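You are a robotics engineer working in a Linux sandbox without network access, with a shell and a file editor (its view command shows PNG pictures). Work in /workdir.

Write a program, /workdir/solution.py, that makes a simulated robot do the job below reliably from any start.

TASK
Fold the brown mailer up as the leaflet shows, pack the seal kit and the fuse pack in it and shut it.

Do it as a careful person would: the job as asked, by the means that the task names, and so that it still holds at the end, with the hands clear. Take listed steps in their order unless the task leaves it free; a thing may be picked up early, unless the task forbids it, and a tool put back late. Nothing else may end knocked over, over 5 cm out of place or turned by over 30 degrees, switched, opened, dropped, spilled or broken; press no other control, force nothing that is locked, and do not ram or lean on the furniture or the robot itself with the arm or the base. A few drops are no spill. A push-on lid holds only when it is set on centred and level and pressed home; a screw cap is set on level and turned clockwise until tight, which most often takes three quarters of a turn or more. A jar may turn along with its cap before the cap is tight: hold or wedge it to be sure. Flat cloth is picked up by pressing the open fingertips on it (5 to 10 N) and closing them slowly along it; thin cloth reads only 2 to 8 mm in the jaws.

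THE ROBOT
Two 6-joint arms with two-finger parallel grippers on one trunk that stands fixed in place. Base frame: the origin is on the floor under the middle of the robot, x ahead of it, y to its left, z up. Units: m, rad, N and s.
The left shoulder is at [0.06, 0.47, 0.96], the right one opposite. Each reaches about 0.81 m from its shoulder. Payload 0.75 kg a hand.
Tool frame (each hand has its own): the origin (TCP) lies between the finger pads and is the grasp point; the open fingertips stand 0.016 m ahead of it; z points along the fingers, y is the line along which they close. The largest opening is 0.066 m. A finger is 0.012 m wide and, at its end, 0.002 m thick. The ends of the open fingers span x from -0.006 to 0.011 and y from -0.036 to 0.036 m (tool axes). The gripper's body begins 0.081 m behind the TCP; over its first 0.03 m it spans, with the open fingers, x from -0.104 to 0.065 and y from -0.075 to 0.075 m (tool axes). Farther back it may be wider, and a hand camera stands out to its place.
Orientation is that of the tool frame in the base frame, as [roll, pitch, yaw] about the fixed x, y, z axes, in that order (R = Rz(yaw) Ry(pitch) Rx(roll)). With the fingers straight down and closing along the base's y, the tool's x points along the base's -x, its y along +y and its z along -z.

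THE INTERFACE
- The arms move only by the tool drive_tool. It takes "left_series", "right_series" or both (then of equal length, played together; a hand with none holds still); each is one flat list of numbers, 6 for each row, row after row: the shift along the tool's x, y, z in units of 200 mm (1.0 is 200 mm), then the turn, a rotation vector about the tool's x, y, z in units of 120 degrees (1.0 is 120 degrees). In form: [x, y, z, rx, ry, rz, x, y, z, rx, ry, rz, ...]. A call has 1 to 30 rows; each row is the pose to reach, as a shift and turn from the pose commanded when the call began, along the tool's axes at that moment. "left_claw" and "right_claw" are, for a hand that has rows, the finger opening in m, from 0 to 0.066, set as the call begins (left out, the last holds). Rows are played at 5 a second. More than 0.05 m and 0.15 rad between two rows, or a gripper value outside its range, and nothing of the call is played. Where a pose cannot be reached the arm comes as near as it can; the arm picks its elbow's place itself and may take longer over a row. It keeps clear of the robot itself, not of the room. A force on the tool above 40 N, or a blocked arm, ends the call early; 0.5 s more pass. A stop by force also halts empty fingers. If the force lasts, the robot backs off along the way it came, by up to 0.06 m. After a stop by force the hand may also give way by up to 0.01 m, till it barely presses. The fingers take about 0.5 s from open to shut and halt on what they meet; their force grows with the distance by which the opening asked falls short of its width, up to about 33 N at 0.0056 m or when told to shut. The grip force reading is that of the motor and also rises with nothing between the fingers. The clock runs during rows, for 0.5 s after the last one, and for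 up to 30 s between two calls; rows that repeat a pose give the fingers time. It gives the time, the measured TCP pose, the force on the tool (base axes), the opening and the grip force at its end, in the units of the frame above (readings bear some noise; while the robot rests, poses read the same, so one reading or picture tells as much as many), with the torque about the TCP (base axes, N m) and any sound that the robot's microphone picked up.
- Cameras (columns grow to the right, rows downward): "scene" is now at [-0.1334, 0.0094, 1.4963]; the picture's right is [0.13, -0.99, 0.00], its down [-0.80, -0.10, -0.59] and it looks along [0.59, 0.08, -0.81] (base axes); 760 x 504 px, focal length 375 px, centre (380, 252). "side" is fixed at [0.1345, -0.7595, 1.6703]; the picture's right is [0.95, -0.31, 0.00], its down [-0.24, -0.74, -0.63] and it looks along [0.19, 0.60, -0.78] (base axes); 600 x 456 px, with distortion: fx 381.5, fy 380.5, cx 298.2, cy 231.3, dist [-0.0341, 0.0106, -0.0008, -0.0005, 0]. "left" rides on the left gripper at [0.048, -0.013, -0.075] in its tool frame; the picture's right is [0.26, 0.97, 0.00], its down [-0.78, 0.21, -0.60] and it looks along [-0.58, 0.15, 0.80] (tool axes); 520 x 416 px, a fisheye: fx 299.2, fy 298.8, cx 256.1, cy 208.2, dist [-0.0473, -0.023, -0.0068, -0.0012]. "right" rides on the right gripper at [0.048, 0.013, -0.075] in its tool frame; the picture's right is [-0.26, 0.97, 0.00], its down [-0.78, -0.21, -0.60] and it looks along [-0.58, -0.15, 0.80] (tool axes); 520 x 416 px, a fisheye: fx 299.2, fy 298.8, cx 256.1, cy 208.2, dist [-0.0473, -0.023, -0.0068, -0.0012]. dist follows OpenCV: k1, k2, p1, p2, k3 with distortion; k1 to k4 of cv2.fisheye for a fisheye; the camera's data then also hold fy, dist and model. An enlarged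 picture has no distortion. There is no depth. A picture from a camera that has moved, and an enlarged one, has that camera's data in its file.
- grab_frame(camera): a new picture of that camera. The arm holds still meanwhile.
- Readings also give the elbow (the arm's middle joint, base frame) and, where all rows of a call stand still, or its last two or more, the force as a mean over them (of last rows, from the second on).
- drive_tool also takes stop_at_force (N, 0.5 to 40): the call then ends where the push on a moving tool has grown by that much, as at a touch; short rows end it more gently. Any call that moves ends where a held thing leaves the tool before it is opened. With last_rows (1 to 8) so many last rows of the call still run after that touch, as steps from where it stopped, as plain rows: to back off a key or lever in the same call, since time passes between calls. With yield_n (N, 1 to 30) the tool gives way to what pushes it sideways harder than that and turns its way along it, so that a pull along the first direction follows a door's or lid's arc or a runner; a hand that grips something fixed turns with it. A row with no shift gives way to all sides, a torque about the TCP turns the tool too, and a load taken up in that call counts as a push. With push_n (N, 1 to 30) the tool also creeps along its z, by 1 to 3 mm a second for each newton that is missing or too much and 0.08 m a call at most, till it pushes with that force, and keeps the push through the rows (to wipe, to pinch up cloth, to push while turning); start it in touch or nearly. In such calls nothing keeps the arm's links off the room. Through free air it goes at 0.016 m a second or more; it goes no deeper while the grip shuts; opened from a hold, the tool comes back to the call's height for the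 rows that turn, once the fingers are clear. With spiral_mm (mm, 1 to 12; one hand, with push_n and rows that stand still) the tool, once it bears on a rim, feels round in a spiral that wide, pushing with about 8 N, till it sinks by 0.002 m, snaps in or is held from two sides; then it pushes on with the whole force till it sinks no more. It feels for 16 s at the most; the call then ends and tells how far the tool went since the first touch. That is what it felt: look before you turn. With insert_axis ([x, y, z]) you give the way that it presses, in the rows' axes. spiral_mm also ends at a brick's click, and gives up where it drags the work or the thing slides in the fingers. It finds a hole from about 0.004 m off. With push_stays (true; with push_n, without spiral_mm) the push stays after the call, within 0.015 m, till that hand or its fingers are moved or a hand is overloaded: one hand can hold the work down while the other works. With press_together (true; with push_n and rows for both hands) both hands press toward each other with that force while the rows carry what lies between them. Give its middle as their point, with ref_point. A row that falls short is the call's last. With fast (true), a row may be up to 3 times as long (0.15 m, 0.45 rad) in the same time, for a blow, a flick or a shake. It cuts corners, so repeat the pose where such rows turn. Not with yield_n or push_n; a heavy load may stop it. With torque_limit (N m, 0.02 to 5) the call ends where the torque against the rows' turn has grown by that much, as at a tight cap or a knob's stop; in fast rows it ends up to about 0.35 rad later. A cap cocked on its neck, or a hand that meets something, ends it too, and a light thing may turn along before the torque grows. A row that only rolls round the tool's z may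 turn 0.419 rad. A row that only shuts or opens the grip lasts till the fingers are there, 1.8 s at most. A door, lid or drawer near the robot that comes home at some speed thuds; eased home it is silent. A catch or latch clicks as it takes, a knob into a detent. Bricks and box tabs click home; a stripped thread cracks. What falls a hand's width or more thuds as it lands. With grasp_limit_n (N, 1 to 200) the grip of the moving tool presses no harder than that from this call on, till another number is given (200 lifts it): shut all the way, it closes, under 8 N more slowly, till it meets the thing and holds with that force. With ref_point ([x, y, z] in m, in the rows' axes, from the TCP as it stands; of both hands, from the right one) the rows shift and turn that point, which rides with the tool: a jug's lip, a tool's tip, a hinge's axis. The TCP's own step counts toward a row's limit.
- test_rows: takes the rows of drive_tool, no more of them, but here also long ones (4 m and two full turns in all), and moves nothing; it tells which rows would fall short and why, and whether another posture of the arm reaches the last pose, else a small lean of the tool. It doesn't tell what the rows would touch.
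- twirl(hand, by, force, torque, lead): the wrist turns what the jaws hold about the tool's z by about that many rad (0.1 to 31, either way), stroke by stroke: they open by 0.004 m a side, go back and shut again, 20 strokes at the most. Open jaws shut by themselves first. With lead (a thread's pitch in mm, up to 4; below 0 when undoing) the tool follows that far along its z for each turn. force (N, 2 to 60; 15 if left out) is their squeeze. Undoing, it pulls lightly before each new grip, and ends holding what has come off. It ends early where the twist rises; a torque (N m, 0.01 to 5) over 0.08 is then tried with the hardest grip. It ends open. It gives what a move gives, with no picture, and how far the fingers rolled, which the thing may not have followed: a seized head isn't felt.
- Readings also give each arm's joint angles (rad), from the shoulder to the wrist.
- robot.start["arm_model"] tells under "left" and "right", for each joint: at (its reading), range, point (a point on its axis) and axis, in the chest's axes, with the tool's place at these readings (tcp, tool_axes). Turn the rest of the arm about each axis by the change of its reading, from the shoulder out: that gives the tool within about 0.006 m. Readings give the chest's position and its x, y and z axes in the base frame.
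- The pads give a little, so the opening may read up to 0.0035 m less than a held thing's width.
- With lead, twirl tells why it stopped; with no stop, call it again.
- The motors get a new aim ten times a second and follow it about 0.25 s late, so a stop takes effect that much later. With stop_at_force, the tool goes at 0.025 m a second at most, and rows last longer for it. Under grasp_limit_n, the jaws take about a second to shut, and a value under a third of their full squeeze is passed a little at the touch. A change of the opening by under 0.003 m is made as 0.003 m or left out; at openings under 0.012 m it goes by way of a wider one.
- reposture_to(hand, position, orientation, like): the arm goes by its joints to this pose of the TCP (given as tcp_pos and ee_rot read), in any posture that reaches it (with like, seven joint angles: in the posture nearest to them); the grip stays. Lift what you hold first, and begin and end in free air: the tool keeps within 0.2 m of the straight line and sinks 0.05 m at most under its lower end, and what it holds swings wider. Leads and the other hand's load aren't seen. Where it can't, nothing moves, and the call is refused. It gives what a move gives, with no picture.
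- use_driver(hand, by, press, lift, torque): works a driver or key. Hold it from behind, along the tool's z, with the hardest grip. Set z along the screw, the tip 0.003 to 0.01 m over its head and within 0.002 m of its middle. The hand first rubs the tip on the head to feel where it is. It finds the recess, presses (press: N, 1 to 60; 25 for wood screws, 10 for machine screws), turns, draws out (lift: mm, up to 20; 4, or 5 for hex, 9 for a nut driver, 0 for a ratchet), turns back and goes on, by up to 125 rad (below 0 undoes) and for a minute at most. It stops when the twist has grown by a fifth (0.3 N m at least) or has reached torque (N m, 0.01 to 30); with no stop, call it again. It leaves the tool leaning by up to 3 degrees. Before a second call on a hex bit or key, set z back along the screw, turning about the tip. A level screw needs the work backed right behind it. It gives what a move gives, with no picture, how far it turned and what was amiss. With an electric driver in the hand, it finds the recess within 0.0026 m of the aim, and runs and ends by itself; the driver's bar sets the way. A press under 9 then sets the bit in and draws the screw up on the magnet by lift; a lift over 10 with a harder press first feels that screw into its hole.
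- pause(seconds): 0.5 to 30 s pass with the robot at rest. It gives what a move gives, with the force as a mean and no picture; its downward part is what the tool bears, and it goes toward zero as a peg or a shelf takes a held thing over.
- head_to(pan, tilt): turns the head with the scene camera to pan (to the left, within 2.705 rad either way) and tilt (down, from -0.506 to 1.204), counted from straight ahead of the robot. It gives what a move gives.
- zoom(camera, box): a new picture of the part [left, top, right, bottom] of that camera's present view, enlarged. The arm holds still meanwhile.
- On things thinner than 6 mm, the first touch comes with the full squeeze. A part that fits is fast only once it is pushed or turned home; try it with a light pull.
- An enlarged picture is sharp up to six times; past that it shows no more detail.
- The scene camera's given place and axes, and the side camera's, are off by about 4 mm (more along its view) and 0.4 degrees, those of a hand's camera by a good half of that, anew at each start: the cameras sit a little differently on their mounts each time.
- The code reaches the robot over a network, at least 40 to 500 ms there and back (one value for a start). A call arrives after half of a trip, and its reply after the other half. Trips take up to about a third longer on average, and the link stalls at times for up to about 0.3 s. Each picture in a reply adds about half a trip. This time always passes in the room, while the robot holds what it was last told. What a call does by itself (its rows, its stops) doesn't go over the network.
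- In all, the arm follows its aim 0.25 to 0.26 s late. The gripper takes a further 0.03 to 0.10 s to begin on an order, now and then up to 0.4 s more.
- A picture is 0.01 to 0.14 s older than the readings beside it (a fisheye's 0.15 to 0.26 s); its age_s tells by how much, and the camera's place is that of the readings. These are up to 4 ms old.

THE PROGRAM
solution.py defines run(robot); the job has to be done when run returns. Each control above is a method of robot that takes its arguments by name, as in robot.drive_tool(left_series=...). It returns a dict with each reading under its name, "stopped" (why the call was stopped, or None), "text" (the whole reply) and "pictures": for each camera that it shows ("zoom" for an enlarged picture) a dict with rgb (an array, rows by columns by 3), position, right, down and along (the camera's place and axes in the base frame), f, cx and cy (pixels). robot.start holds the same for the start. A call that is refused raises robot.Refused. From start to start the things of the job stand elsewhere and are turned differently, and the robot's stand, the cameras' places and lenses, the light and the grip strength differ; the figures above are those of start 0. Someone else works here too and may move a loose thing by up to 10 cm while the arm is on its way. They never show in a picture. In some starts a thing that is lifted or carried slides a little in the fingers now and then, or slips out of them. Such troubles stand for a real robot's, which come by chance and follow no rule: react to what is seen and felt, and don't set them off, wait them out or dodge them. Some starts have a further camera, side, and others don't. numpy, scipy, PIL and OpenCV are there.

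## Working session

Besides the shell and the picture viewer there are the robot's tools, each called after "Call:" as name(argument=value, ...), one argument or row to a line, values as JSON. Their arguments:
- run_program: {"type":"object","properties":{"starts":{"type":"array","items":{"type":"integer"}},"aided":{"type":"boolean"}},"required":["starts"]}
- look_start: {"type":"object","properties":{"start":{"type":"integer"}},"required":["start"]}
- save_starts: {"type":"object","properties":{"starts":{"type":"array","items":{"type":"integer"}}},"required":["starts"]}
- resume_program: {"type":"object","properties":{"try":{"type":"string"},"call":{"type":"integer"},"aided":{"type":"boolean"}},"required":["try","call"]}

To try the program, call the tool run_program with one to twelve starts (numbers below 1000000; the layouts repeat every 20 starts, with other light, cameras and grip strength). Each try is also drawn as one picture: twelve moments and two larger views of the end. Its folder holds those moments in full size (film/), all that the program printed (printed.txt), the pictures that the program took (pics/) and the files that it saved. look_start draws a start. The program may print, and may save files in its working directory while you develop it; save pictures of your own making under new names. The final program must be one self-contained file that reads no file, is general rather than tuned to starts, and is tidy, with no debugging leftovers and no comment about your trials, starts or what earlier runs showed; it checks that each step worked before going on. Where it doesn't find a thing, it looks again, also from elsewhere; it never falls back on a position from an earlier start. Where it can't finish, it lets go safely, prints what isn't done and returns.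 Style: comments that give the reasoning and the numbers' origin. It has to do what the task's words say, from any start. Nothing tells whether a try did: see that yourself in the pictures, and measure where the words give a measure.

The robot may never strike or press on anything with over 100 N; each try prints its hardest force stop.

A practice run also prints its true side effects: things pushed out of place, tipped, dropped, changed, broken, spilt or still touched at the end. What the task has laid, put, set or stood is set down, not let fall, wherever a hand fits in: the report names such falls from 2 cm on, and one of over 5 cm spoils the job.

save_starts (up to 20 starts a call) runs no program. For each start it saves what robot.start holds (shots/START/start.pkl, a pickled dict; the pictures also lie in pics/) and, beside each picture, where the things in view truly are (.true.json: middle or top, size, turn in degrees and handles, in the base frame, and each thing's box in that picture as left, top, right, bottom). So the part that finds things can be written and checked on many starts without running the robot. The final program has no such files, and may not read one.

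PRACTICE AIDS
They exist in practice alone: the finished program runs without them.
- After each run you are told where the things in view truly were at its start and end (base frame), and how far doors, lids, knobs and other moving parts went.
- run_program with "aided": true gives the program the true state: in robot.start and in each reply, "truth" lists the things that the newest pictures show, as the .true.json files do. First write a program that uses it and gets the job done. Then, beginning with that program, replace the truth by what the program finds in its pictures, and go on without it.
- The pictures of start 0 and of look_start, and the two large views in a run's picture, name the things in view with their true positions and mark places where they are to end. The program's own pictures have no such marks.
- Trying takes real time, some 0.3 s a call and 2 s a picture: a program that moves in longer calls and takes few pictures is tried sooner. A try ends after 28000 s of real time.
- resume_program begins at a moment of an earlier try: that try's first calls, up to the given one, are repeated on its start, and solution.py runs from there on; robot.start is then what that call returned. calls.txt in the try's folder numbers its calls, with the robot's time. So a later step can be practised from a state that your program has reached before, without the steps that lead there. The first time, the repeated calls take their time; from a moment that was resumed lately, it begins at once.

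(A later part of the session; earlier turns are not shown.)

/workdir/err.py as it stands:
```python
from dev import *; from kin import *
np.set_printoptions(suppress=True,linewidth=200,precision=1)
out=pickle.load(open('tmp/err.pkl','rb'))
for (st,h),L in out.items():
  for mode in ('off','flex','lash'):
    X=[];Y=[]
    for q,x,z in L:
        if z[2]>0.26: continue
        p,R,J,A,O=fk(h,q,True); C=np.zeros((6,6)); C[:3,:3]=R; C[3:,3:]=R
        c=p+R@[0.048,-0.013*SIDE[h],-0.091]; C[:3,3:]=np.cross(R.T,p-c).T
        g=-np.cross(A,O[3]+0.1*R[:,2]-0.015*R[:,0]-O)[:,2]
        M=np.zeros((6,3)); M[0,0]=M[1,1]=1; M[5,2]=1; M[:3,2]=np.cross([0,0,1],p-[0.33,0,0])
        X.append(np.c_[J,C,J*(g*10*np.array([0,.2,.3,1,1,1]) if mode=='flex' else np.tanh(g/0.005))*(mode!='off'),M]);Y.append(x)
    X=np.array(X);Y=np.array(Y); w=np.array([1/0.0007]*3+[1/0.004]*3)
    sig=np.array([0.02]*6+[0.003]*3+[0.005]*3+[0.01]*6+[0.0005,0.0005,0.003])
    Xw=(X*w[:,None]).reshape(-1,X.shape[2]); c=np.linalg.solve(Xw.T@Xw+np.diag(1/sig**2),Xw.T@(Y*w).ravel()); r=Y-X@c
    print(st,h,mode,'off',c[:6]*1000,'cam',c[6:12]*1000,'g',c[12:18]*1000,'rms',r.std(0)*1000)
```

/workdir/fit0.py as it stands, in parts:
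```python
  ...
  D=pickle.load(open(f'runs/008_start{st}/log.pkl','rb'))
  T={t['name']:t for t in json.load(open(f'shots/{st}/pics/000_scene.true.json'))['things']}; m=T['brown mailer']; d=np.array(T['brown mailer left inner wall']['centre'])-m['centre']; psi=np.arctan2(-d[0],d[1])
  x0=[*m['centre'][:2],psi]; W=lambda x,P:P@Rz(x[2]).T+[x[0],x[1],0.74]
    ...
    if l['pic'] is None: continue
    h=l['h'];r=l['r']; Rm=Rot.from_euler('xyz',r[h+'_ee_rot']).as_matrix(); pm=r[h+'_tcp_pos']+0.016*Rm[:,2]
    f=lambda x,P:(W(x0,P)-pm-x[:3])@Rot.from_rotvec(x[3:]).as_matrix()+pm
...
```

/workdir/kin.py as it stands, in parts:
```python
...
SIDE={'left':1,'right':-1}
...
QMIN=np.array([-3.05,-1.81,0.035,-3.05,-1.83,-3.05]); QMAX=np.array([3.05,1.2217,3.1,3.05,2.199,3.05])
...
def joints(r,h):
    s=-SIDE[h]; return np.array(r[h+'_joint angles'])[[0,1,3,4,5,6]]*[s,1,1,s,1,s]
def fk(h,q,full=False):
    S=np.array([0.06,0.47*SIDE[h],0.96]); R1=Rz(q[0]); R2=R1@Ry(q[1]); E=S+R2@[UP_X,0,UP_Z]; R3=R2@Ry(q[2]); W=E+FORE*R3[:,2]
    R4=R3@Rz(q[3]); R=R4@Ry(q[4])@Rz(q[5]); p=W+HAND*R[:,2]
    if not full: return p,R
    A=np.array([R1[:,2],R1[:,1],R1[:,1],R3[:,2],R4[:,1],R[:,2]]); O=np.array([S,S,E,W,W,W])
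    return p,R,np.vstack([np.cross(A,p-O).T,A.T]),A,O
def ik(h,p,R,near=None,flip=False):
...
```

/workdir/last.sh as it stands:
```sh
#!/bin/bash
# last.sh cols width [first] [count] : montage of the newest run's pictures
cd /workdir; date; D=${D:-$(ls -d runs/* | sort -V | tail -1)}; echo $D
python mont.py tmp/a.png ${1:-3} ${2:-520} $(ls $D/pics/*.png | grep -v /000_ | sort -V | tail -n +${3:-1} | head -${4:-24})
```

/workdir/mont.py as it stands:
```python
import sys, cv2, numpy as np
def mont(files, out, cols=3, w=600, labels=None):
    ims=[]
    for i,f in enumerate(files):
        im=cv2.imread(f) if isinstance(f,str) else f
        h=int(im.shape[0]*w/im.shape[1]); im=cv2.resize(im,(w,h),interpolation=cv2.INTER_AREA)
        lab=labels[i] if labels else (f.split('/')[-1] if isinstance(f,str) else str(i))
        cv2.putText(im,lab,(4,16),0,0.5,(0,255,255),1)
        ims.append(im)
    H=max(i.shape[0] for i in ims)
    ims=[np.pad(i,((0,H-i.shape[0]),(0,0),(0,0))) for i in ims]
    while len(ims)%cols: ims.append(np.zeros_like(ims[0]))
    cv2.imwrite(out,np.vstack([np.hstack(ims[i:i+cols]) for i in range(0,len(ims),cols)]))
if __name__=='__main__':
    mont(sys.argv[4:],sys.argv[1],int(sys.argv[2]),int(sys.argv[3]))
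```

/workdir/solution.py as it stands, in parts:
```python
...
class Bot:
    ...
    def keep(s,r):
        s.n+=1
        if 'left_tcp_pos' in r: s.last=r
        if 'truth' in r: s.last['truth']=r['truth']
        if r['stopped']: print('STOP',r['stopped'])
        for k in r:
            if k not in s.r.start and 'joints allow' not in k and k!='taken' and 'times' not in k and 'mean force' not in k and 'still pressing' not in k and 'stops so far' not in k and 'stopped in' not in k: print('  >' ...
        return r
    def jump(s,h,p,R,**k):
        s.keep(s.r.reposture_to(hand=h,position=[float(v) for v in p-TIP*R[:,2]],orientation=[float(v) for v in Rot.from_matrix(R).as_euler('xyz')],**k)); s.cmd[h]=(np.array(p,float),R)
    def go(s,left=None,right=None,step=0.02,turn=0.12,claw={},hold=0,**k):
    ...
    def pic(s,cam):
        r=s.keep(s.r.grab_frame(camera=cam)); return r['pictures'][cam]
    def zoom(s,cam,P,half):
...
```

```bash
cd /workdir
cat > lib1.py <<'EOF'
import cv2, time, pickle
TZ=0.74; TIP=0.016
rad=np.radians; deg=np.degrees
sin=lambda a:np.sin(rad(a)); cos=lambda a:np.cos(rad(a))
def unit(v): v=np.asarray(v,float); return v/np.linalg.norm(v)
def rot(axis,a): return Rot.from_rotvec(unit(axis)*rad(a)).as_matrix()
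def tool(z,x):
    z=unit(z); x=np.asarray(x,float); x=unit(x-z*(x@z)); return np.stack([x,np.cross(z,x),z],1)
DOWN=tool([0,0,-1],[-1,0,0])
KP=np.array([65,250,250,20,55,20.])
class Arm:
    def __init__(s,h,r):
        s.h=h; s.off=np.zeros(6); s.fric=np.array([2.5,15.3,7,3.5,3.5,3])/1000; s.sagk=np.array([0,42,25,90,45,0])/1000; s.sgn=np.zeros(6)
        s.read(r); s.qc=s.q.copy(); s.goal=s.q.copy(); s.f=np.zeros(3)
    def read(s,r):
        R=Rot.from_euler('xyz',r[s.h+'_ee_rot']).as_matrix(); s.q=ik(s.h,r[s.h+'_tcp_pos']+TIP*R[:,2],R,joints(r,s.h)); s.width=r[s.h+'_gripper_width']
    def pose(s): return fk(s.h,s.q+s.off)
    def want(s): return fk(s.h,s.goal+s.off)
    def sag(s,q):
        p,R,J,A,O=fk(s.h,q,True); return s.sagk*np.cross(A,O[3]+0.1*R[:,2]-O)[:,2],J
    def force(s):
        g,J=s.sag(s.q); w=1/(KP*(0.5*s.fric+0.001)); return np.linalg.lstsq(J[:3].T*w[:,None],w*KP*(s.qc-s.q-g-s.fric*s.sgn),rcond=None)[0]
class Bot:
    def __init__(s,robot):
        s.r=robot; s.last=dict(robot.start); s.n=0; s.arm={h:Arm(h,robot.start) for h in SIDE}; s.cams={}
    def keep(s,r):
        s.n+=1
        if 'left_tcp_pos' in r:
            s.last=r
            for a in s.arm.values(): a.read(r)
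        if 'truth' in r: s.last['truth']=r['truth']
        if r['stopped']: print('STOP',r['stopped'][:90])
        for k in r:
            if k not in s.r.start and not any(w in k for w in('joints allow','taken','times','mean force','stops so far','stopped in','still pressing')): print('  >',k,r[k])
        return r
    def home(s,h,p,R):
        a=s.arm[h]; q=ik(h,p,R); sg=-SIDE[h]
        s.keep(s.r.reposture_to(hand=h,position=[float(v) for v in p-TIP*R[:,2]],orientation=[float(v) for v in Rot.from_matrix(R).as_euler('xyz')],like=[float(v) for v in (sg*q[0],q[1],0,q[2],sg*q[3],q[4],sg*q[5])]))
        a.qc=q; a.goal=a.q.copy()
    def go(s,left=None,right=None,step=0.01,turn=0.1,claw={},hold=0,joint=False,**k):
        W={h:w if isinstance(w,list) else [w] for h,w in(('left',left),('right',right)) if w is not None}
        rows={h:[(s.arm[h].goal,s.arm[h].f)] for h in W}
        M=max(len(w) for w in W.values())
        for i in range(M):
            seg={}; n=1
            for h,w in W.items():
                a=s.arm[h]; p,R,*f=w[min(i,len(w)-1)]; f=np.asarray(f[0],float) if f else np.zeros(3); q0,f0=rows[h][-1]; p0,R0=fk(h,q0+a.off); R=R0 if R is None else R
                rv=Rot.from_matrix(R0.T@R).as_rotvec(); dq=ik(h,p,R)-a.off-q0; seg[h]=(p0,R0,p-p0,rv,f0,f-f0,q0,dq)
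                n=max(n,int(np.ceil(np.linalg.norm(p-p0)/step-1e-3)),int(np.ceil(np.linalg.norm(rv)/turn-1e-3)),int(np.ceil(np.linalg.norm(dq)/turn)) if joint else 1)
            ts=list(np.arange(1,n+1)/n)
            if i==M-1 and step>0.006 and n>1: ts=ts[:-1]+[1-0.4/n,1-0.1/n,1]
            for h,(p0,R0,d,rv,f0,df,q0,dq) in seg.items():
                a=s.arm[h]
                for t in ts:
                    q=q0+dq*t if joint else ik(h,p0+d*t,R0@Rot.from_rotvec(rv*t).as_matrix(),rows[h][-1][0]+a.off)-a.off
                    rows[h].append((q,f0+df*t))
        cm={}
        for h in rows:
            a=s.arm[h]; rows[h]+=[rows[h][-1]]*hold; prev=a.goal; cm[h]=[]
            for q,f in rows[h][1:]:
                a.sgn=np.clip(a.sgn+(q-prev)/0.001,-1,1); prev=q; g,J=a.sag(q); cm[h].append(q+g+a.fric*a.sgn+J[:3].T@f/KP)
            Q=np.array(cm[h])
            if (Q>QMAX).any() or (Q<QMIN).any() or Q[:,2].min()<0.25: print('LIMIT',h,Q.min(0).round(2),Q.max(0).round(2))
        N=len(cm[h])
        for i in range(0,N,30):
            kw=dict(k)
            for h in rows:
                p0,R0=fk(h,s.arm[h].qc); ser=[]
                for q in cm[h][i:i+30]:
                    p,R=fk(h,q); ser+=list(R0.T@(p-TIP*R[:,2]-p0+TIP*R0[:,2])/0.2)+list(Rot.from_matrix(R0.T@R).as_rotvec()/rad(120))
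                kw[h+'_series']=[float(v) for v in ser]
                if h in claw: kw[h+'_claw']=claw[h]
            r=s.keep(s.r.drive_tool(**kw))
            for h in rows: a=s.arm[h]; a.qc=cm[h][i:i+30][-1]; a.goal,a.f=rows[h][1:][i:i+30][-1]
            if r['stopped']:
                for h in rows: a=s.arm[h]; a.qc=a.q.copy(); a.goal=a.q.copy(); a.f=np.zeros(3)
                break
        return r
    def truth(s): return {t['name'].replace('brown mailer ',''):t for t in s.last.get('truth',[])}
    def angles(s): return ' '.join('%s=%.0f'%(''.join(w[0] for w in n.split()) if ' ' in n else n,t['now']) for n,t in sorted(s.truth().items()) if 'now' in t and abs(t['now'])>0.5)
    def say(s,tag,hs='lr'):
        m=s.truth().get('brown mailer',{}); fm=lambda v,f='%.1f':'('+' '.join(f%x for x in v)+')'
        print(s.n,tag,*['%s%s e%s F%s'%(h[0],fm(s.loc(a.pose()[0])),fm(s.F.T@(a.pose()[0]-a.want()[0])*1000),fm(s.F.T@a.force(),'%.0f')) for h,a in s.arm.items() if h[0] in hs],'|',m and fm(s.loc(np.array(m['centre'])),'%.0f'),m.get('yaw'),m.get('tilt') or '',s.angles())
    def frame(s,c=None,psi=None):
        if c is None:
            T=s.truth(); m=T['brown mailer']; c=m['centre']; psi=m['yaw']+90
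            if 'left outer wall' in T and 'right outer wall' in T:
                d=np.array(T['left outer wall']['pivot'])-T['right outer wall']['pivot']; psi=deg(np.arctan2(-d[0],d[1]))
        s.o=np.array([c[0],c[1],TZ]); s.F=rot([0,0,1],psi)
    def P(s,u,v,w): return s.o+s.F@np.array([u,v,w])/1000
    def D(s,u,v,w): return s.F@np.array([u,v,w],float)
    def loc(s,p): return s.F.T@(p-s.o)*1000
    def T(s,z,x): return s.F@tool(z,x)
    def pic(s,cam):
        r=s.keep(s.r.grab_frame(camera=cam)); return r['pictures'][cam]
    def zoom(s,cam,P,half):
        if cam not in s.cams: s.cams[cam]=s.r.start['pictures'].get(cam) or s.pic(cam)
        c=s.cams[cam]; d=P-np.array(c['position']); z=d@c['along']; u=c['cx']+c['f']*(d@c['right'])/z; v=c['cy']+c['f']*(d@c['down'])/z; h=c['f']*half/z
        H,W=c['rgb'].shape[:2]
        return s.keep(s.r.zoom(camera=cam,box=[int(max(0,u-h*W/H)),int(max(0,v-h)),int(min(W,u+h*W/H)),int(min(H,v+h))]))['pictures']['zoom']
np.set_printoptions(suppress=True,linewidth=200)
def begin6(robot):
    b=Bot(robot); b.frame()
    b.arm['left'].off=np.array([-3.3,-17.6,26.1,-28.9,-57.5,6.6])/1000; b.arm['right'].off=np.array([0.7,0.1,-3.7,0.1,3.1,2.8])/1000
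    for h in SIDE: b.home(h,np.array([0.35,0.25*SIDE[h],0.92]),DOWN)
    return b
EOF
cat > e1.py <<'EOF'
def run(robot):
    b=begin6(robot); P=b.P; D=b.D
    RL=b.T([0,-0.3,-1],[0,-1,0])
    b.go(left=(P(0,40,30),RL),claw={'left':0},joint=True,step=0.02); b.say('above','l')
    b.go(left=(P(0,40,8),RL),step=0.005); b.say('above','l')
    b.go(left=(P(0,40,3),RL,D(0,0,-10)),step=0.002); b.say('hold','l')
    b.zoom('scene',P(0,-150,10),0.1)
    for tilt,w in ((5,0.066),(30,0.066),(20,0)):
        RR=b.T([0,np.tan(rad(tilt)),-1],[-1,0,0]); y=RR[:,1]; 
        # leading corner of the finger that pushes
        lead=y*(-w/2 if w else 0.002); h0=(2 if w else 4)*sin(tilt)
        Q=lambda v,z:P(0,v,z+h0)-lead
        b.go(right=(Q(-245,30),RR),joint=True,claw={'right':w},step=0.02)
        b.go(right=(Q(-235,5),RR),step=0.005); b.say('near','r')
        b.go(right=(Q(-234,0),RR,D(0,0,-1)),step=0.002); b.say('down %d'%tilt,'r')
        b.go(right=(Q(-229,0),RR,D(0,5,-0.5)),step=0.001); b.say('push','r')
        b.zoom('scene',P(0,-220,10),0.06)
        for a in (2,5,10,20,30):
            b.go(right=(Q(-98-131*cos(a),131*sin(a)),RR,D(0,4*cos(a),-4*sin(a))),step=0.003); b.say('a%d'%a,'r')
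        b.zoom('scene',P(0,-180,30),0.1)
        b.go(right=(Q(-270,80),RR)); b.say('left')
EOF
cat kin.py lib1.py e1.py > solution.py
```

```text
(no output)
```

Call:
run_program(
  starts=[6],
  aided=true,
)

```text
start 6: the program ran to its end; ended at 69 s after 42 calls; force stops 0; side effects: spares mailer is still touched; picture: runs/009_start6/film.png
truly, at the start (base frame, m): brown mailer middle [0.343, -0.005, 0.741], turned -83.0 degrees; seal kit middle [0.539, 0.279, 0.749], turned 55.0 degrees; brown mailer inside top [0.347, -0.004, 0.743], turned -83.0 degrees; fuse pack middle [0.5, -0.23, 0.749], turned -88.0 degrees; brown mailer left outer wall middle [0.327, 0.124, 0.741], turned to -0.0 degrees (shut 90.0, open 0.0); brown mailer left wall top middle [0.323, 0.159, 0.741], turned to 0.0 degrees (shut 90.0, open 0.0); brown mailer left inner wall middle [0.318, 0.193, 0.741], turned to 0.0 degrees (shut 90.0, open 0.0); brown mailer left back ear middle [0.416, 0.126, 0.741], turned to 0.0 degrees (shut 90.0, open 0.0); brown mailer left front ear middle [0.239, 0.104, 0.741], turned to -0.0 degrees (shut 90.0, open 0.0); brown mailer back wall middle [0.433, 0.006, 0.741], turned to -0.0 degrees (shut 90.0, open 0.0); brown mailer front wall middle [0.253, -0.016, 0.741], turned to 0.0 degrees (shut 90.0, open 0.0); brown mailer left lid wing middle [0.508, 0.127, 0.741], turned to 0.0 degrees (shut 90.0, open 0.0); brown mailer lid middle [0.521, 0.017, 0.741], turned to -0.0 degrees (shut 90.0, open 0.0); brown mailer right outer wall middle [0.359, -0.134, 0.741], turned to -0.0 degrees (shut 90.0, open 0.0); brown mailer right back ear middle [0.446, -0.114, 0.741], turned to 0.0 degrees (shut 90.0, open 0.0); brown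 mailer right front ear middle [0.269, -0.136, 0.741], turned to -0.0 degrees (shut 90.0, open 0.0)
truly, at the end (base frame, m): brown mailer middle [0.343, -0.005, 0.741], turned -83.0 degrees; seal kit middle [0.539, 0.279, 0.749], turned 55.0 degrees; brown mailer inside top [0.347, -0.005, 0.743], turned -83.0 degrees; fuse pack middle [0.5, -0.23, 0.749], turned -88.0 degrees; brown mailer left outer wall middle [0.327, 0.124, 0.742], turned to 0.0 degrees (shut 90.0, open 0.0); brown mailer front wall middle [0.253, -0.016, 0.742], turned to 0.0 degrees (shut 90.0, open 0.0); brown mailer back wall middle [0.433, 0.006, 0.741], turned to 0.0 degrees (shut 90.0, open 0.0); brown mailer left front ear middle [0.239, 0.104, 0.742], turned to 0.0 degrees (shut 90.0, open 0.0); brown mailer right inner wall middle [0.367, -0.203, 0.747], turned to -0.6 degrees (shut 90.0, open 0.0); brown mailer left back ear middle [0.416, 0.126, 0.742], turned to 0.0 degrees (shut 90.0, open 0.0); brown mailer left wall top middle [0.323, 0.159, 0.742], turned to -0.0 degrees (shut 90.0, open 0.0); brown mailer right wall top middle [0.363, -0.169, 0.746], turned to -1.0 degrees (shut 90.0, open 0.0); brown mailer left inner wall middle [0.318, 0.193, 0.742], turned to -0.0 degrees (shut 90.0, open 0.0); brown mailer right outer wall middle [0.359, -0.134, 0.744], turned to 3.7 degrees (shut 90.0, open 0.0); brown mailer right front ear middle [0.269, -0.136, 0.742], turned to 0.0 degrees (shut 90.0, open 0.0); brown mailer lid middle [0.521, 0.017, 0.741], turned to -0.0 degrees (shut 90.0, open 0.0)
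truly, parts that move: brown mailer left outer wall turns from 90 (shut) to 0 (open) degrees: -0 at the start, -0 to -0 on the way, 0 at the end; brown mailer left wall top turns from 90 (shut) to 0 (open) degrees: 0 at the start, 0 to 0 on the way, -0 at the end; brown mailer left inner wall turns from 90 (shut) to 0 (open) degrees: 0 at the start, 0 to 0 on the way, -0 at the end; brown mailer left back ear turns from 90 (shut) to 0 (open) degrees: 0 at the start, 0 to 0 on the way, 0 at the end; brown mailer left front ear turns from 90 (shut) to 0 (open) degrees: -0 at the start, -0 to -0 on the way, 0 at the end; brown mailer back wall turns from 90 (shut) to 0 (open) degrees: -0 at the start, -0 to -0 on the way, 0 at the end; brown mailer front wall turns from 90 (shut) to 0 (open) degrees: 0 at the start, 0 to 0 on the way, 0 at the end; brown mailer left lid wing turns from 90 (shut) to 0 (open) degrees: 0 at the start, 0 to 0 on the way, 0 at the end
 F(0 0 -4) | (0 0 1) -83.0  
4 above l(-0.9 39.6 7.8) e(-0.9 -0.4 -0.2) F(0 0 -3) | (0 0 1) -83.0  
5 hold l(-0.7 40.2 5.0) e(-0.7 0.2 2.0) F(1 -1 -11) | (0 0 1) -83.0  
8 near r(-0.2 -202.4 7.0) e(-0.2 -0.3 -1.0) F(1 1 -1) | (0 0 1) -83.0  
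9 down 5 r(0.6 -201.1 3.5) e(0.6 0.0 0.5) F(-0 0 1) | (0 0 1) -83.0  
10 push r(1.0 -196.2 3.7) e(1.0 -0.0 0.6) F(1 6 -10) | (0 0 1) -83.0  
12 a2 r(0.7 -196.2 8.0) e(0.7 -0.2 0.3) F(1 5 -12) | (0 0 1) -83.0  row=2
13 a5 r(1.1 -195.8 13.9) e(1.1 -0.2 -0.6) F(-0 4 -10) | (0 0 1) -83.0  riw=2 row=2 rwt=2
14 a10 r(0.7 -194.0 25.9) e(0.7 0.2 0.1) F(-0 3 -8) | (0 0 1) -83.0  riw=5 row=4 rwt=6
15 a20 r(-0.0 -187.1 49.0) e(-0.0 1.1 1.1) F(-2 2 -2) | (0 0 1) -83.0  riw=10 row=10 rwt=10
16 a30 r(-3.7 -169.1 68.9) e(-3.7 9.5 0.4) F(-0 0 -0) | (0 0 1) -83.0  
18 left l(-0.7 40.1 4.9) e(-0.7 0.1 1.9) F(1 -2 -11) r(-0.1 -236.6 84.5) e(-0.1 0.6 1.4) F(0 0 -5) | (0 0 1) -83.0  
20 near r(-0.7 -206.3 21.4) e(-0.7 0.2 -1.1) F(-0 -0 1) | (0 0 1) -83.0  
21 down 30 r(0.2 -206.1 18.2) e(0.2 -0.7 0.7) F(0 1 -4) | (0 0 1) -83.0  
22 push r(0.8 -200.8 18.4) e(0.8 -0.3 0.9) F(-0 5 -4) | (0 0 1) -83.0  
24 a2 r(0.7 -200.5 22.1) e(0.7 -0.2 -0.0) F(0 5 -7) | (0 0 1) -83.0  row=2
25 a5 r(0.7 -200.2 29.2) e(0.7 -0.3 0.3) F(1 5 -8) | (0 0 1) -83.0  riw=3 row=2 rwt=3
26 a10 r(-4.7 -188.5 42.6) e(-4.7 9.9 2.4) F(2 2 -2) | (0 0 1) -83.0  riw=1 rwt=1
27 a20 r(-3.9 -183.6 64.2) e(-3.9 8.9 1.9) F(-1 -0 1) | (0 0 1) -83.0  riw=1 rwt=1
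28 a30 r(-4.1 -175.3 83.5) e(-4.1 7.5 0.5) F(-1 -1 -0) | (0 0 1) -83.0  riw=1 rwt=1
30 left l(-0.6 40.1 4.9) e(-0.6 0.1 1.9) F(1 -2 -11) r(-0.5 -241.1 99.2) e(-0.5 0.3 1.7) F(0 0 -2) | (0 0 1) -83.0  riw=1 rwt=1
32 near r(-0.2 -237.7 4.5) e(-0.2 -0.9 -1.2) F(-0 -0 1) | (0 0 1) -83.0  riw=1 rwt=1
33 down 20 r(-0.4 -236.7 1.0) e(-0.4 -0.8 0.3) F(0 1 -4) | (0 0 1) -83.0  riw=1 rwt=1
34 push r(0.5 -230.3 1.1) e(0.5 0.6 0.4) F(-1 5 -10) | (0 0 1) -83.0  riw=1 rwt=1
36 a2 r(0.8 -229.9 6.7) e(0.8 0.9 1.5) F(1 5 -6) | (0 0 1) -83.0  riw=1 row=2 rwt=2
37 a5 r(1.0 -229.3 12.5) e(1.0 1.1 0.4) F(1 5 -7) | (0 0 1) -83.0  riw=3 row=3 rwt=3
38 a10 r(0.8 -227.2 25.2) e(0.8 1.7 1.7) F(0 4 -5) | (0 0 1) -83.0  riw=6 row=6 rwt=6
39 a20 r(-0.3 -219.6 47.3) e(-0.3 3.3 1.8) F(-1 2 -1) | (0 0 1) -83.0  riw=9 row=13 rwt=10
40 a30 r(-2.1 -209.4 66.5) e(-2.1 3.9 0.3) F(-1 1 0) | (0 0 1) -83.0  riw=10 row=22 rwt=11
42 left l(-0.6 40.0 4.9) e(-0.6 -0.0 1.9) F(1 -2 -11) r(-0.0 -272.3 81.9) e(-0.0 -0.4 1.2) F(1 1 -3) | (0 0 1) -83.0  riw=-1 row=4 rwt=-1
```

```bash
cd /workdir && ./last.sh 4 400; head -c 1200 runs/009*/printed.txt
```

```text
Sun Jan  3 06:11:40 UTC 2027
runs/009_start6
3 above l(-0.6 38.2 31.0) e(-0.6 -1.8 1.0) F(0 0 -4) | (0 0 1) -83.0  
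4 above l(-0.9 39.6 7.8) e(-0.9 -0.4 -0.2) F(0 0 -3) | (0 0 1) -83.0  
5 hold l(-0.7 40.2 5.0) e(-0.7 0.2 2.0) F(1 -1 -11) | (0 0 1) -83.0  
8 near r(-0.2 -202.4 7.0) e(-0.2 -0.3 -1.0) F(1 1 -1) | (0 0 1) -83.0  
9 down 5 r(0.6 -201.1 3.5) e(0.6 0.0 0.5) F(-0 0 1) | (0 0 1) -83.0  
10 push r(1.0 -196.2 3.7) e(1.0 -0.0 0.6) F(1 6 -10) | (0 0 1) -83.0  
12 a2 r(0.7 -196.2 8.0) e(0.7 -0.2 0.3) F(1 5 -12) | (0 0 1) -83.0  row=2
13 a5 r(1.1 -195.8 13.9) e(1.1 -0.2 -0.6) F(-0 4 -10) | (0 0 1) -83.0  riw=2 row=2 rwt=2
14 a10 r(0.7 -194.0 25.9) e(0.7 0.2 0.1) F(-0 3 -8) | (0 0 1) -83.0  riw=5 row=4 rwt=6
15 a20 r(-0.0 -187.1 49.0) e(-0.0 1.1 1.1) F(-2 2 -2) | (0 0 1) -83.0  riw=10 row=10 rwt=10
16 a30 r(-3.7 -169.1 68.9) e(-3.7 9.5 0.4) F(-0 0 -0) | (0 0 1) -83.0  
18 left l(-0.7 40.1 4.9) e(-0.7 0.1 1.9) F(1 -2 -11) r(-0.1 -236.6 84.5) e(-0.1 0.6 1.4) F(0 0 -5) | (0 0 1) -83.0  
20 near r(-0.7 -206.3 21.4) e(-0.7 0.2 -1.1) F(-0 -0 1) | (0 0 1) -83.0  
21 down 30 r(0.2 -206.1 18.2) e(0.2 -0.7 0.7) F(0 1 -4) | (0 0 1) -83.0  
22 push r(0.8 -200.8 18.4) e(0.8 -0.3 0.9) F(-0 5 -4) | (0 0 1) -83.0  
24 a2 r(0.7 -200.5 22.1)
```

View /workdir/tmp/a.png

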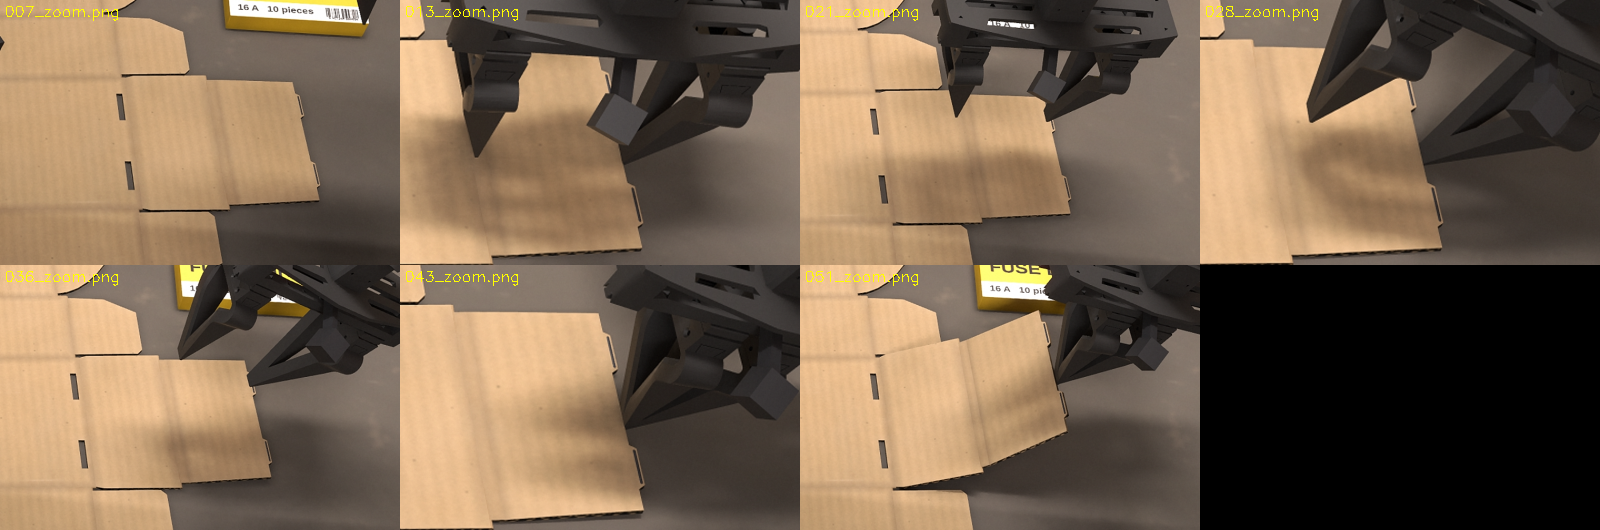

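```bash
cd /workdir
cat > e1.py <<'EOF'
def run(robot):
    b=begin6(robot); P=b.P; D=b.D
    RL=b.T([0,-0.5,-1],[0,-1,0])
    b.go(left=(P(0,20,30),RL),claw={'left':0.066},joint=True,step=0.02)
    b.go(left=[(P(0,20,8),RL),(P(0,20,6),RL,D(0,0,-14))],step=0.003); b.say('hold','l')
    b.zoom('scene',P(130,-90,10),0.1)
    RR=b.T([0,np.tan(rad(20)),-1],[-1,0,0])
    Q=lambda a,v,z=0:P(59+135*cos(a),v-2,135*sin(a)+0.7+z)
    b.go(right=(Q(0,-152,30),RR),joint=True,claw={'right':0},step=0.02)
    b.go(right=(Q(0,-147,5),RR),step=0.005)
    b.go(right=(Q(0,-146),RR,D(0,0,-1)),step=0.002); b.say('down','r')
    b.go(right=(Q(0,-140.5),RR,D(0,3,-0.5)),step=0.001); b.say('push','r')
    for a in (3,10,20,30,40,50,60):
        w=min(a,20); b.go(right=(Q(a,-87-53.5*cos(w)),rot(D(0,-1,0),max(0,a-20)*0.5)@RR,D(0,3,0)),step=0.003); b.say('a%d'%a,'r')
        if a in(30,60): b.zoom('scene',P(130,-70,60),0.13)
    b.go(right=(Q(60,-170),None)); b.say('left','')
    b.zoom('scene',P(60,-130,30),0.13)
    # side flap
    Q=lambda v,z:P(0,v-2,z+0.7)
    b.go(right=[(Q(-245,130),RR),(Q(-245,30),RR)],joint=True,step=0.02)
    b.go(right=(Q(-235,5),RR),step=0.005)
    b.go(right=(Q(-234,0),RR,D(0,0,-1)),step=0.002)
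    b.go(right=(Q(-229,0),RR,D(0,4,-0.5)),step=0.001); b.say('push','r')
    for a in (5,15,25,35,45,55):
        b.go(right=(Q(-98-129*cos(a),129*sin(a)),RR,D(0,3*cos(a),-3*sin(a))),step=0.003); b.say('a%d'%a,'r')
    b.go(right=(Q(-250,110),RR)); b.say('free','')
    b.zoom('scene',P(0,-130,30),0.13)
EOF
cat kin.py lib1.py e1.py > solution.py
```

```text
(no output)
```

Call:
run_program(
  starts=[6],
  aided=true,
)

```text
start 6: the program ran to its end; ended at 62 s after 32 calls; force stops 0; side effects: spares mailer is still touched; picture: runs/010_start6/film.png
truly, at the start (base frame, m): brown mailer middle [0.343, -0.005, 0.741], turned -83.0 degrees; seal kit middle [0.539, 0.279, 0.749], turned 55.0 degrees; brown mailer inside top [0.347, -0.004, 0.743], turned -83.0 degrees; fuse pack middle [0.5, -0.23, 0.749], turned -88.0 degrees; brown mailer left outer wall middle [0.327, 0.124, 0.741], turned to -0.0 degrees (shut 90.0, open 0.0); brown mailer left wall top middle [0.323, 0.159, 0.741], turned to 0.0 degrees (shut 90.0, open 0.0); brown mailer left inner wall middle [0.318, 0.193, 0.741], turned to 0.0 degrees (shut 90.0, open 0.0); brown mailer left back ear middle [0.416, 0.126, 0.741], turned to 0.0 degrees (shut 90.0, open 0.0); brown mailer left front ear middle [0.239, 0.104, 0.741], turned to -0.0 degrees (shut 90.0, open 0.0); brown mailer back wall middle [0.433, 0.006, 0.741], turned to -0.0 degrees (shut 90.0, open 0.0); brown mailer front wall middle [0.253, -0.016, 0.741], turned to 0.0 degrees (shut 90.0, open 0.0); brown mailer left lid wing middle [0.508, 0.127, 0.741], turned to 0.0 degrees (shut 90.0, open 0.0); brown mailer lid middle [0.521, 0.017, 0.741], turned to -0.0 degrees (shut 90.0, open 0.0);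 brown mailer right outer wall middle [0.359, -0.134, 0.741], turned to -0.0 degrees (shut 90.0, open 0.0); brown mailer right back ear middle [0.446, -0.114, 0.741], turned to 0.0 degrees (shut 90.0, open 0.0); brown mailer right front ear middle [0.269, -0.136, 0.741], turned to -0.0 degrees (shut 90.0, open 0.0)
truly, at the end (base frame, m): brown mailer middle [0.343, -0.005, 0.741], turned -83.0 degrees; seal kit middle [0.539, 0.279, 0.749], turned 55.0 degrees; brown mailer inside top [0.347, -0.005, 0.743], turned -83.0 degrees; fuse pack middle [0.5, -0.23, 0.749], turned -88.0 degrees; brown mailer front wall middle [0.253, -0.016, 0.741], turned to 0.0 degrees (shut 90.0, open 0.0); brown mailer back wall middle [0.433, 0.006, 0.741], turned to -0.0 degrees (shut 90.0, open 0.0); brown mailer left outer wall middle [0.327, 0.124, 0.741], turned to 0.0 degrees (shut 90.0, open 0.0); brown mailer left front ear middle [0.239, 0.104, 0.741], turned to 0.0 degrees (shut 90.0, open 0.0); brown mailer left back ear middle [0.416, 0.126, 0.741], turned to 0.0 degrees (shut 90.0, open 0.0); brown mailer right inner wall middle [0.367, -0.203, 0.742], turned to 0.7 degrees (shut 90.0, open 0.0); brown mailer left wall top middle [0.323, 0.159, 0.741], turned to -0.0 degrees (shut 90.0, open 0.0); brown mailer right wall top middle [0.363, -0.169, 0.742], turned to 0.5 degrees (shut 90.0, open 0.0); brown mailer right outer wall middle [0.359, -0.134, 0.741], turned to -0.0 degrees (shut 90.0, open 0.0); brown mailer right front ear middle [0.269, -0.136, 0.742], turned to 0.0 degrees (shut 90.0, open 0.0); brown mailer left inner wall middle [0.318, 0.193, 0.741], turned to -0.0 degrees (shut 90.0, open 0.0); brown mailer right back ear middle [0.446, -0.114, 0.741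], turned to 0.0 degrees (shut 90.0, open 0.0)
truly, parts that move: brown mailer left outer wall turns from 90 (shut) to 0 (open) degrees: -0 at the start, -0 to -0 on the way, 0 at the end; brown mailer left wall top turns from 90 (shut) to 0 (open) degrees: 0 at the start, 0 to 0 on the way, -0 at the end; brown mailer left inner wall turns from 90 (shut) to 0 (open) degrees: 0 at the start, 0 to 0 on the way, -0 at the end; brown mailer left back ear turns from 90 (shut) to 0 (open) degrees: 0 at the start, 0 to 0 on the way, 0 at the end; brown mailer left front ear turns from 90 (shut) to 0 (open) degrees: -0 at the start, -0 to -0 on the way, 0 at the end; brown mailer back wall turns from 90 (shut) to 0 (open) degrees: -0 at the start, -0 to -0 on the way, -0 at the end; brown mailer front wall turns from 90 (shut) to 0 (open) degrees: 0 at the start, 0 to 0 on the way, 0 at the end; brown mailer left lid wing turns from 90 (shut) to 0 (open) degrees: 0 at the start, 0 to 0 on the way, 0 at the end
4 hold l(0.7 20.2 5.3) e(0.7 0.2 -0.7) F(0 -1 -12) | (0 0 1) -83.0  
8 down r(195.7 -148.5 1.2) e(1.7 -0.5 0.5) F(1 1 -3) | (0 0 1) -83.0  
9 push r(193.9 -141.9 0.9) e(-0.1 0.6 0.2) F(0 3 -4) | (0 0 1) -83.0  
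10 a3 r(183.0 -122.8 8.9) e(-10.8 19.7 1.1) F(-0 -1 5) | (0 0 1) -83.0  rlw=1
11 a10 r(183.1 -123.6 25.8) e(-8.8 18.1 1.7) F(-1 -1 3) | (0 0 1) -83.0  rlw=1
12 a20 r(177.7 -121.8 47.7) e(-8.2 17.4 0.9) F(-1 -1 2) | (0 0 1) -83.0  rlw=1
13 a30 r(168.8 -122.5 69.3) e(-7.1 16.7 1.1) F(-1 -1 2) | (0 0 1) -83.0  rlw=1
15 a40 r(155.7 -124.4 90.1) e(-6.7 14.9 2.6) F(2 1 -0) | (0 0 1) -83.0  rlw=1
16 a50 r(140.0 -124.9 106.3) e(-5.8 14.4 2.1) F(1 0 1) | (0 0 1) -83.0  rlw=1
17 a60 r(120.5 -126.9 120.1) e(-6.0 12.4 2.5) F(-1 -1 3) | (0 0 1) -83.0  rlw=1
19 left | (0 0 1) -83.0  rlw=1
24 push r(0.3 -230.6 0.9) e(0.3 0.4 0.2) F(-0 4 -3) | (0 0 1) -83.0  
25 a5 r(0.1 -229.9 12.2) e(0.1 -1.4 0.2) F(1 4 -3) | (0 0 1) -83.0  riw=2 row=3 rwt=2
26 a15 r(-2.5 -217.4 35.3) e(-2.5 7.2 1.2) F(1 0 3) | (0 0 1) -83.0  riw=1
27 a25 r(-2.5 -210.5 56.9) e(-2.5 6.5 1.7) F(1 1 2) | (0 0 1) -83.0  riw=1
28 a35 r(-2.7 -199.8 75.6) e(-2.7 5.9 0.9) F(1 0 2) | (0 0 1) -83.0  riw=1
29 a45 r(-3.6 -186.1 92.6) e(-3.6 5.2 0.7) F(0 -0 3) | (0 0 1) -83.0  riw=1
30 a55 r(-3.3 -171.4 105.0) e(-3.3 2.6 -1.4) F(-1 -1 2) | (0 0 1) -83.0  riw=1
31 free | (0 0 1) -83.0  riw=1
```

```bash
cd /workdir && ./last.sh 4 400 2
```

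```text
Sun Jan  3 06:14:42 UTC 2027
runs/010_start6
```

View /workdir/tmp/a.png

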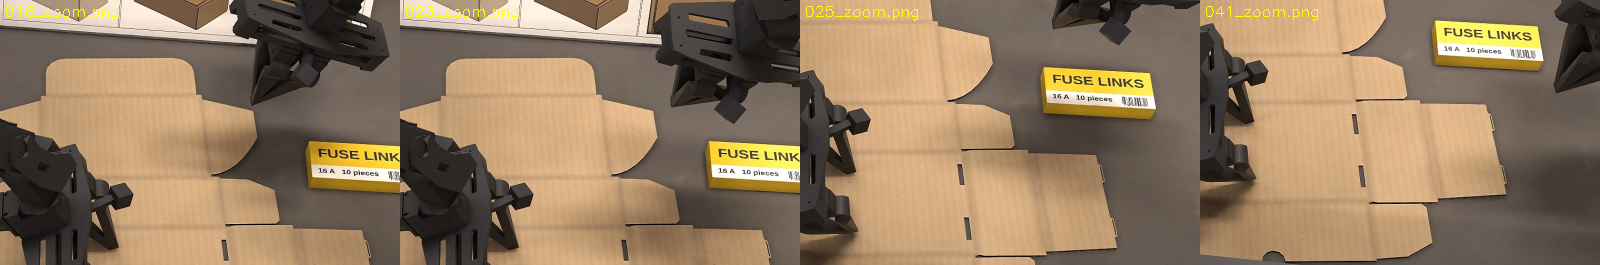

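```bash
cd /workdir && cat > e1.py <<'EOF'
def run(robot):
    b=begin6(robot); P=b.P; D=b.D
    RL=b.T([0,-0.5,-1],[0,-1,0])
    b.go(left=(P(0,20,30),RL),claw={'left':0.066},joint=True,step=0.02)
    b.go(left=[(P(0,20,8),RL),(P(0,20,6),RL,D(0,0,-16))],step=0.003); b.say('hold','l')
    b.zoom('scene',P(130,-90,10),0.1)
    R0=b.T([0,np.tan(rad(5)),-1],[-1,0,0])
    def W(p,R,f=(0,0,0)): return (p+R[:,1]*0.033,R,D(*f))
    Q=lambda a,v,z=0:P(59+135*cos(a),v,135*sin(a)+z)
    b.go(right=W(Q(0,-152,30),R0),joint=True,claw={'right':0.066},step=0.02)
    b.go(right=W(Q(0,-146,5),R0),step=0.005)
    b.go(right=W(Q(0,-145),R0,(0,0,-1)),step=0.002); b.say('down','r')
    b.go(right=W(Q(0,-140.5),R0,(0,4,-0.5)),step=0.001); b.say('push','r')
    for A in ((3,10,20),(30,40),(50,60)):
        b.go(right=[W(Q(a,-87-53.5*cos(min(a,20))),rot(D(0,-1,0),a*0.7)@R0,(0,4,0)) for a in A],step=0.006); b.say('a%d'%A[-1],'r')
        b.zoom('scene',P(130,-70,60),0.13)
    b.go(right=W(Q(60,-160),b.arm['right'].want()[1])); b.say('left','')
    b.go(right=W(Q(60,-260),R0)); b.say('left','')
    b.zoom('scene',P(60,-130,30),0.13)
    Q=lambda v,z:P(0,v,z)
    b.go(right=[W(Q(-245,130),R0),W(Q(-245,30),R0)],joint=True,step=0.02)
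    b.go(right=W(Q(-235,5),R0),step=0.005)
    b.go(right=W(Q(-234,0),R0,(0,0,-1)),step=0.002)
    b.go(right=W(Q(-229,0),R0,(0,5,-0.5)),step=0.001); b.say('push','r')
    for A in ((5,15,25),(35,45),(55,)):
        b.go(right=[W(Q(-98-129*cos(a),129*sin(a)),rot(D(-1,0,0),a*0.4)@R0,(0,3*cos(a),-3*sin(a))) for a in A],step=0.006); b.say('a%d'%A[-1],'r')
    b.zoom('scene',P(0,-130,30),0.13)
    b.go(right=W(Q(-200,150),R0)); b.say('free','')
    b.zoom('scene',P(0,-130,30),0.13)
EOF
cat kin.py lib1.py e1.py > solution.py
```

```text
(no output)
```

Call:
run_program(
  starts=[6],
  aided=true,
)

```text
start 6: the program ran to its end; ended at 52 s after 28 calls; force stops 0; side effects: spares mailer is still touched; picture: runs/011_start6/film.png
truly, at the start (base frame, m): brown mailer middle [0.343, -0.005, 0.741], turned -83.0 degrees; seal kit middle [0.539, 0.279, 0.749], turned 55.0 degrees; brown mailer inside top [0.347, -0.004, 0.743], turned -83.0 degrees; fuse pack middle [0.5, -0.23, 0.749], turned -88.0 degrees; brown mailer left outer wall middle [0.327, 0.124, 0.741], turned to -0.0 degrees (shut 90.0, open 0.0); brown mailer left wall top middle [0.323, 0.159, 0.741], turned to 0.0 degrees (shut 90.0, open 0.0); brown mailer left inner wall middle [0.318, 0.193, 0.741], turned to 0.0 degrees (shut 90.0, open 0.0); brown mailer left back ear middle [0.416, 0.126, 0.741], turned to 0.0 degrees (shut 90.0, open 0.0); brown mailer left front ear middle [0.239, 0.104, 0.741], turned to -0.0 degrees (shut 90.0, open 0.0); brown mailer back wall middle [0.433, 0.006, 0.741], turned to -0.0 degrees (shut 90.0, open 0.0); brown mailer front wall middle [0.253, -0.016, 0.741], turned to 0.0 degrees (shut 90.0, open 0.0); brown mailer left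 lid wing middle [0.508, 0.127, 0.741], turned to 0.0 degrees (shut 90.0, open 0.0); brown mailer lid middle [0.521, 0.017, 0.741], turned to -0.0 degrees (shut 90.0, open 0.0); brown mailer right outer wall middle [0.359, -0.134, 0.741], turned to -0.0 degrees (shut 90.0, open 0.0); brown mailer right back ear middle [0.446, -0.114, 0.741], turned to 0.0 degrees (shut 90.0, open 0.0); brown mailer right front ear middle [0.269, -0.136, 0.741], turned to -0.0 degrees (shut 90.0, open 0.0)
truly, at the end (base frame, m): brown mailer middle [0.343, -0.005, 0.741], turned -83.0 degrees; seal kit middle [0.539, 0.279, 0.749], turned 55.0 degrees; brown mailer inside top [0.347, -0.005, 0.743], turned -83.0 degrees; fuse pack middle [0.5, -0.23, 0.749], turned -88.0 degrees; brown mailer front wall middle [0.253, -0.016, 0.741], turned to 0.0 degrees (shut 90.0, open 0.0); brown mailer back wall middle [0.433, 0.006, 0.741], turned to 0.0 degrees (shut 90.0, open 0.0); brown mailer left outer wall middle [0.327, 0.124, 0.741], turned to 0.0 degrees (shut 90.0, open 0.0); brown mailer left front ear middle [0.239, 0.104, 0.741], turned to 0.0 degrees (shut 90.0, open 0.0); brown mailer left back ear middle [0.416, 0.126, 0.741], turned to 0.0 degrees (shut 90.0, open 0.0); brown mailer left wall top middle [0.323, 0.159, 0.741], turned to -0.0 degrees (shut 90.0, open 0.0); brown mailer right outer wall middle [0.359, -0.134, 0.741], turned to 0.0 degrees (shut 90.0, open 0.0); brown mailer left inner wall middle [0.318, 0.193, 0.742], turned to -0.0 degrees (shut 90.0, open 0.0); brown mailer right front ear middle [0.269, -0.136, 0.742], turned to 0.0 degrees (shut 90.0, open 0.0); brown mailer right back ear middle [0.446, -0.115, 0.741], turned to 0.0 degrees (shut 90.0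, open 0.0); brown mailer lid middle [0.521, 0.017, 0.741], turned to -0.0 degrees (shut 90.0, open 0.0); brown mailer right wall top middle [0.363, -0.169, 0.741], turned to -0.0 degrees (shut 90.0, open 0.0)
truly, parts that move: brown mailer left outer wall turns from 90 (shut) to 0 (open) degrees: -0 at the start, -0 to -0 on the way, 0 at the end; brown mailer left wall top turns from 90 (shut) to 0 (open) degrees: 0 at the start, 0 to 0 on the way, -0 at the end; brown mailer left inner wall turns from 90 (shut) to 0 (open) degrees: 0 at the start, 0 to 0 on the way, -0 at the end; brown mailer left back ear turns from 90 (shut) to 0 (open) degrees: 0 at the start, 0 to 0 on the way, 0 at the end; brown mailer left front ear turns from 90 (shut) to 0 (open) degrees: -0 at the start, -0 to -0 on the way, 0 at the end; brown mailer back wall turns from 90 (shut) to 0 (open) degrees: -0 at the start, -0 to -0 on the way, 0 at the end; brown mailer front wall turns from 90 (shut) to 0 (open) degrees: 0 at the start, 0 to 0 on the way, 0 at the end; brown mailer left lid wing turns from 90 (shut) to 0 (open) degrees: 0 at the start, 0 to 0 on the way, 0 at the end
4 hold l(-0.3 21.2 5.3) e(-0.3 1.2 -0.7) F(0 -1 -18) | (0 0 1) -83.0  
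LIMIT right [0.62 0.16 0.23 0.01 1.2  0.49] [0.64 1.29 1.78 0.08 1.55 0.64]
LIMIT right [0.62 1.33 0.19 0.08 1.53 0.5 ] [0.63 1.36 0.19 0.08 1.57 0.51]
  > right hand out of reach, approached as far as the arm can row 2 (row 2: joint 2 at its end (1 is at the shoulder); short by 0.006 m and 0.0 rad)
LIMIT right [0.63 1.36 0.19 0.08 1.52 0.51] [0.63 1.37 0.19 0.08 1.52 0.51]
8 down r(191.1 -120.7 20.5) e(-0.7 -7.3 17.6) F(-22 -14 57) | (0 0 1) -83.0  
LIMIT right [0.64 1.37 0.18 0.08 1.51 0.51] [0.67 1.37 0.19 0.11 1.52 0.51]
9 push r(174.8 -90.3 23.1) e(-15.0 19.7 20.2) F(-19 -14 47) | (0 0 1) -83.0  
LIMIT right [ 0.67  0.88  0.32 -0.04  0.98  0.51] [0.73 1.27 0.97 0.1  1.44 0.59]
10 a20 r(172.1 -87.5 71.5) e(-13.1 16.9 22.5) F(7 5 -5) | (0 0 1) -83.0  
12 a40 r(149.9 -89.2 113.5) e(-11.2 15.2 24.2) F(13 9 -4) | (0 0 1) -83.0  
14 a60 r(114.0 -90.9 144.0) e(-10.5 13.5 24.9) F(6 5 14) | (0 0 1) -83.0  
16 left | (0 0 1) -83.0  
17 left | (0 0 1) -83.0  
22 push r(-7.2 -189.4 24.2) e(-7.2 6.7 21.3) F(11 10 -25) | (0 0 1) -83.0  
23 a25 r(-4.9 -179.8 74.6) e(-4.9 2.2 22.9) F(10 8 -19) | (0 0 1) -83.0  
24 a45 r(-7.2 -156.6 103.2) e(-7.2 0.5 19.4) F(7 7 -8) | (0 0 1) -83.0  
25 a55 r(-6.5 -141.9 114.5) e(-6.5 -1.5 18.5) F(7 7 -6) | (0 0 1) -83.0  
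27 free | (0 0 1) -83.0
```

```bash
cd /workdir && ./last.sh 3 450 2
```

```text
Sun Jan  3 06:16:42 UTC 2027
runs/011_start6
```

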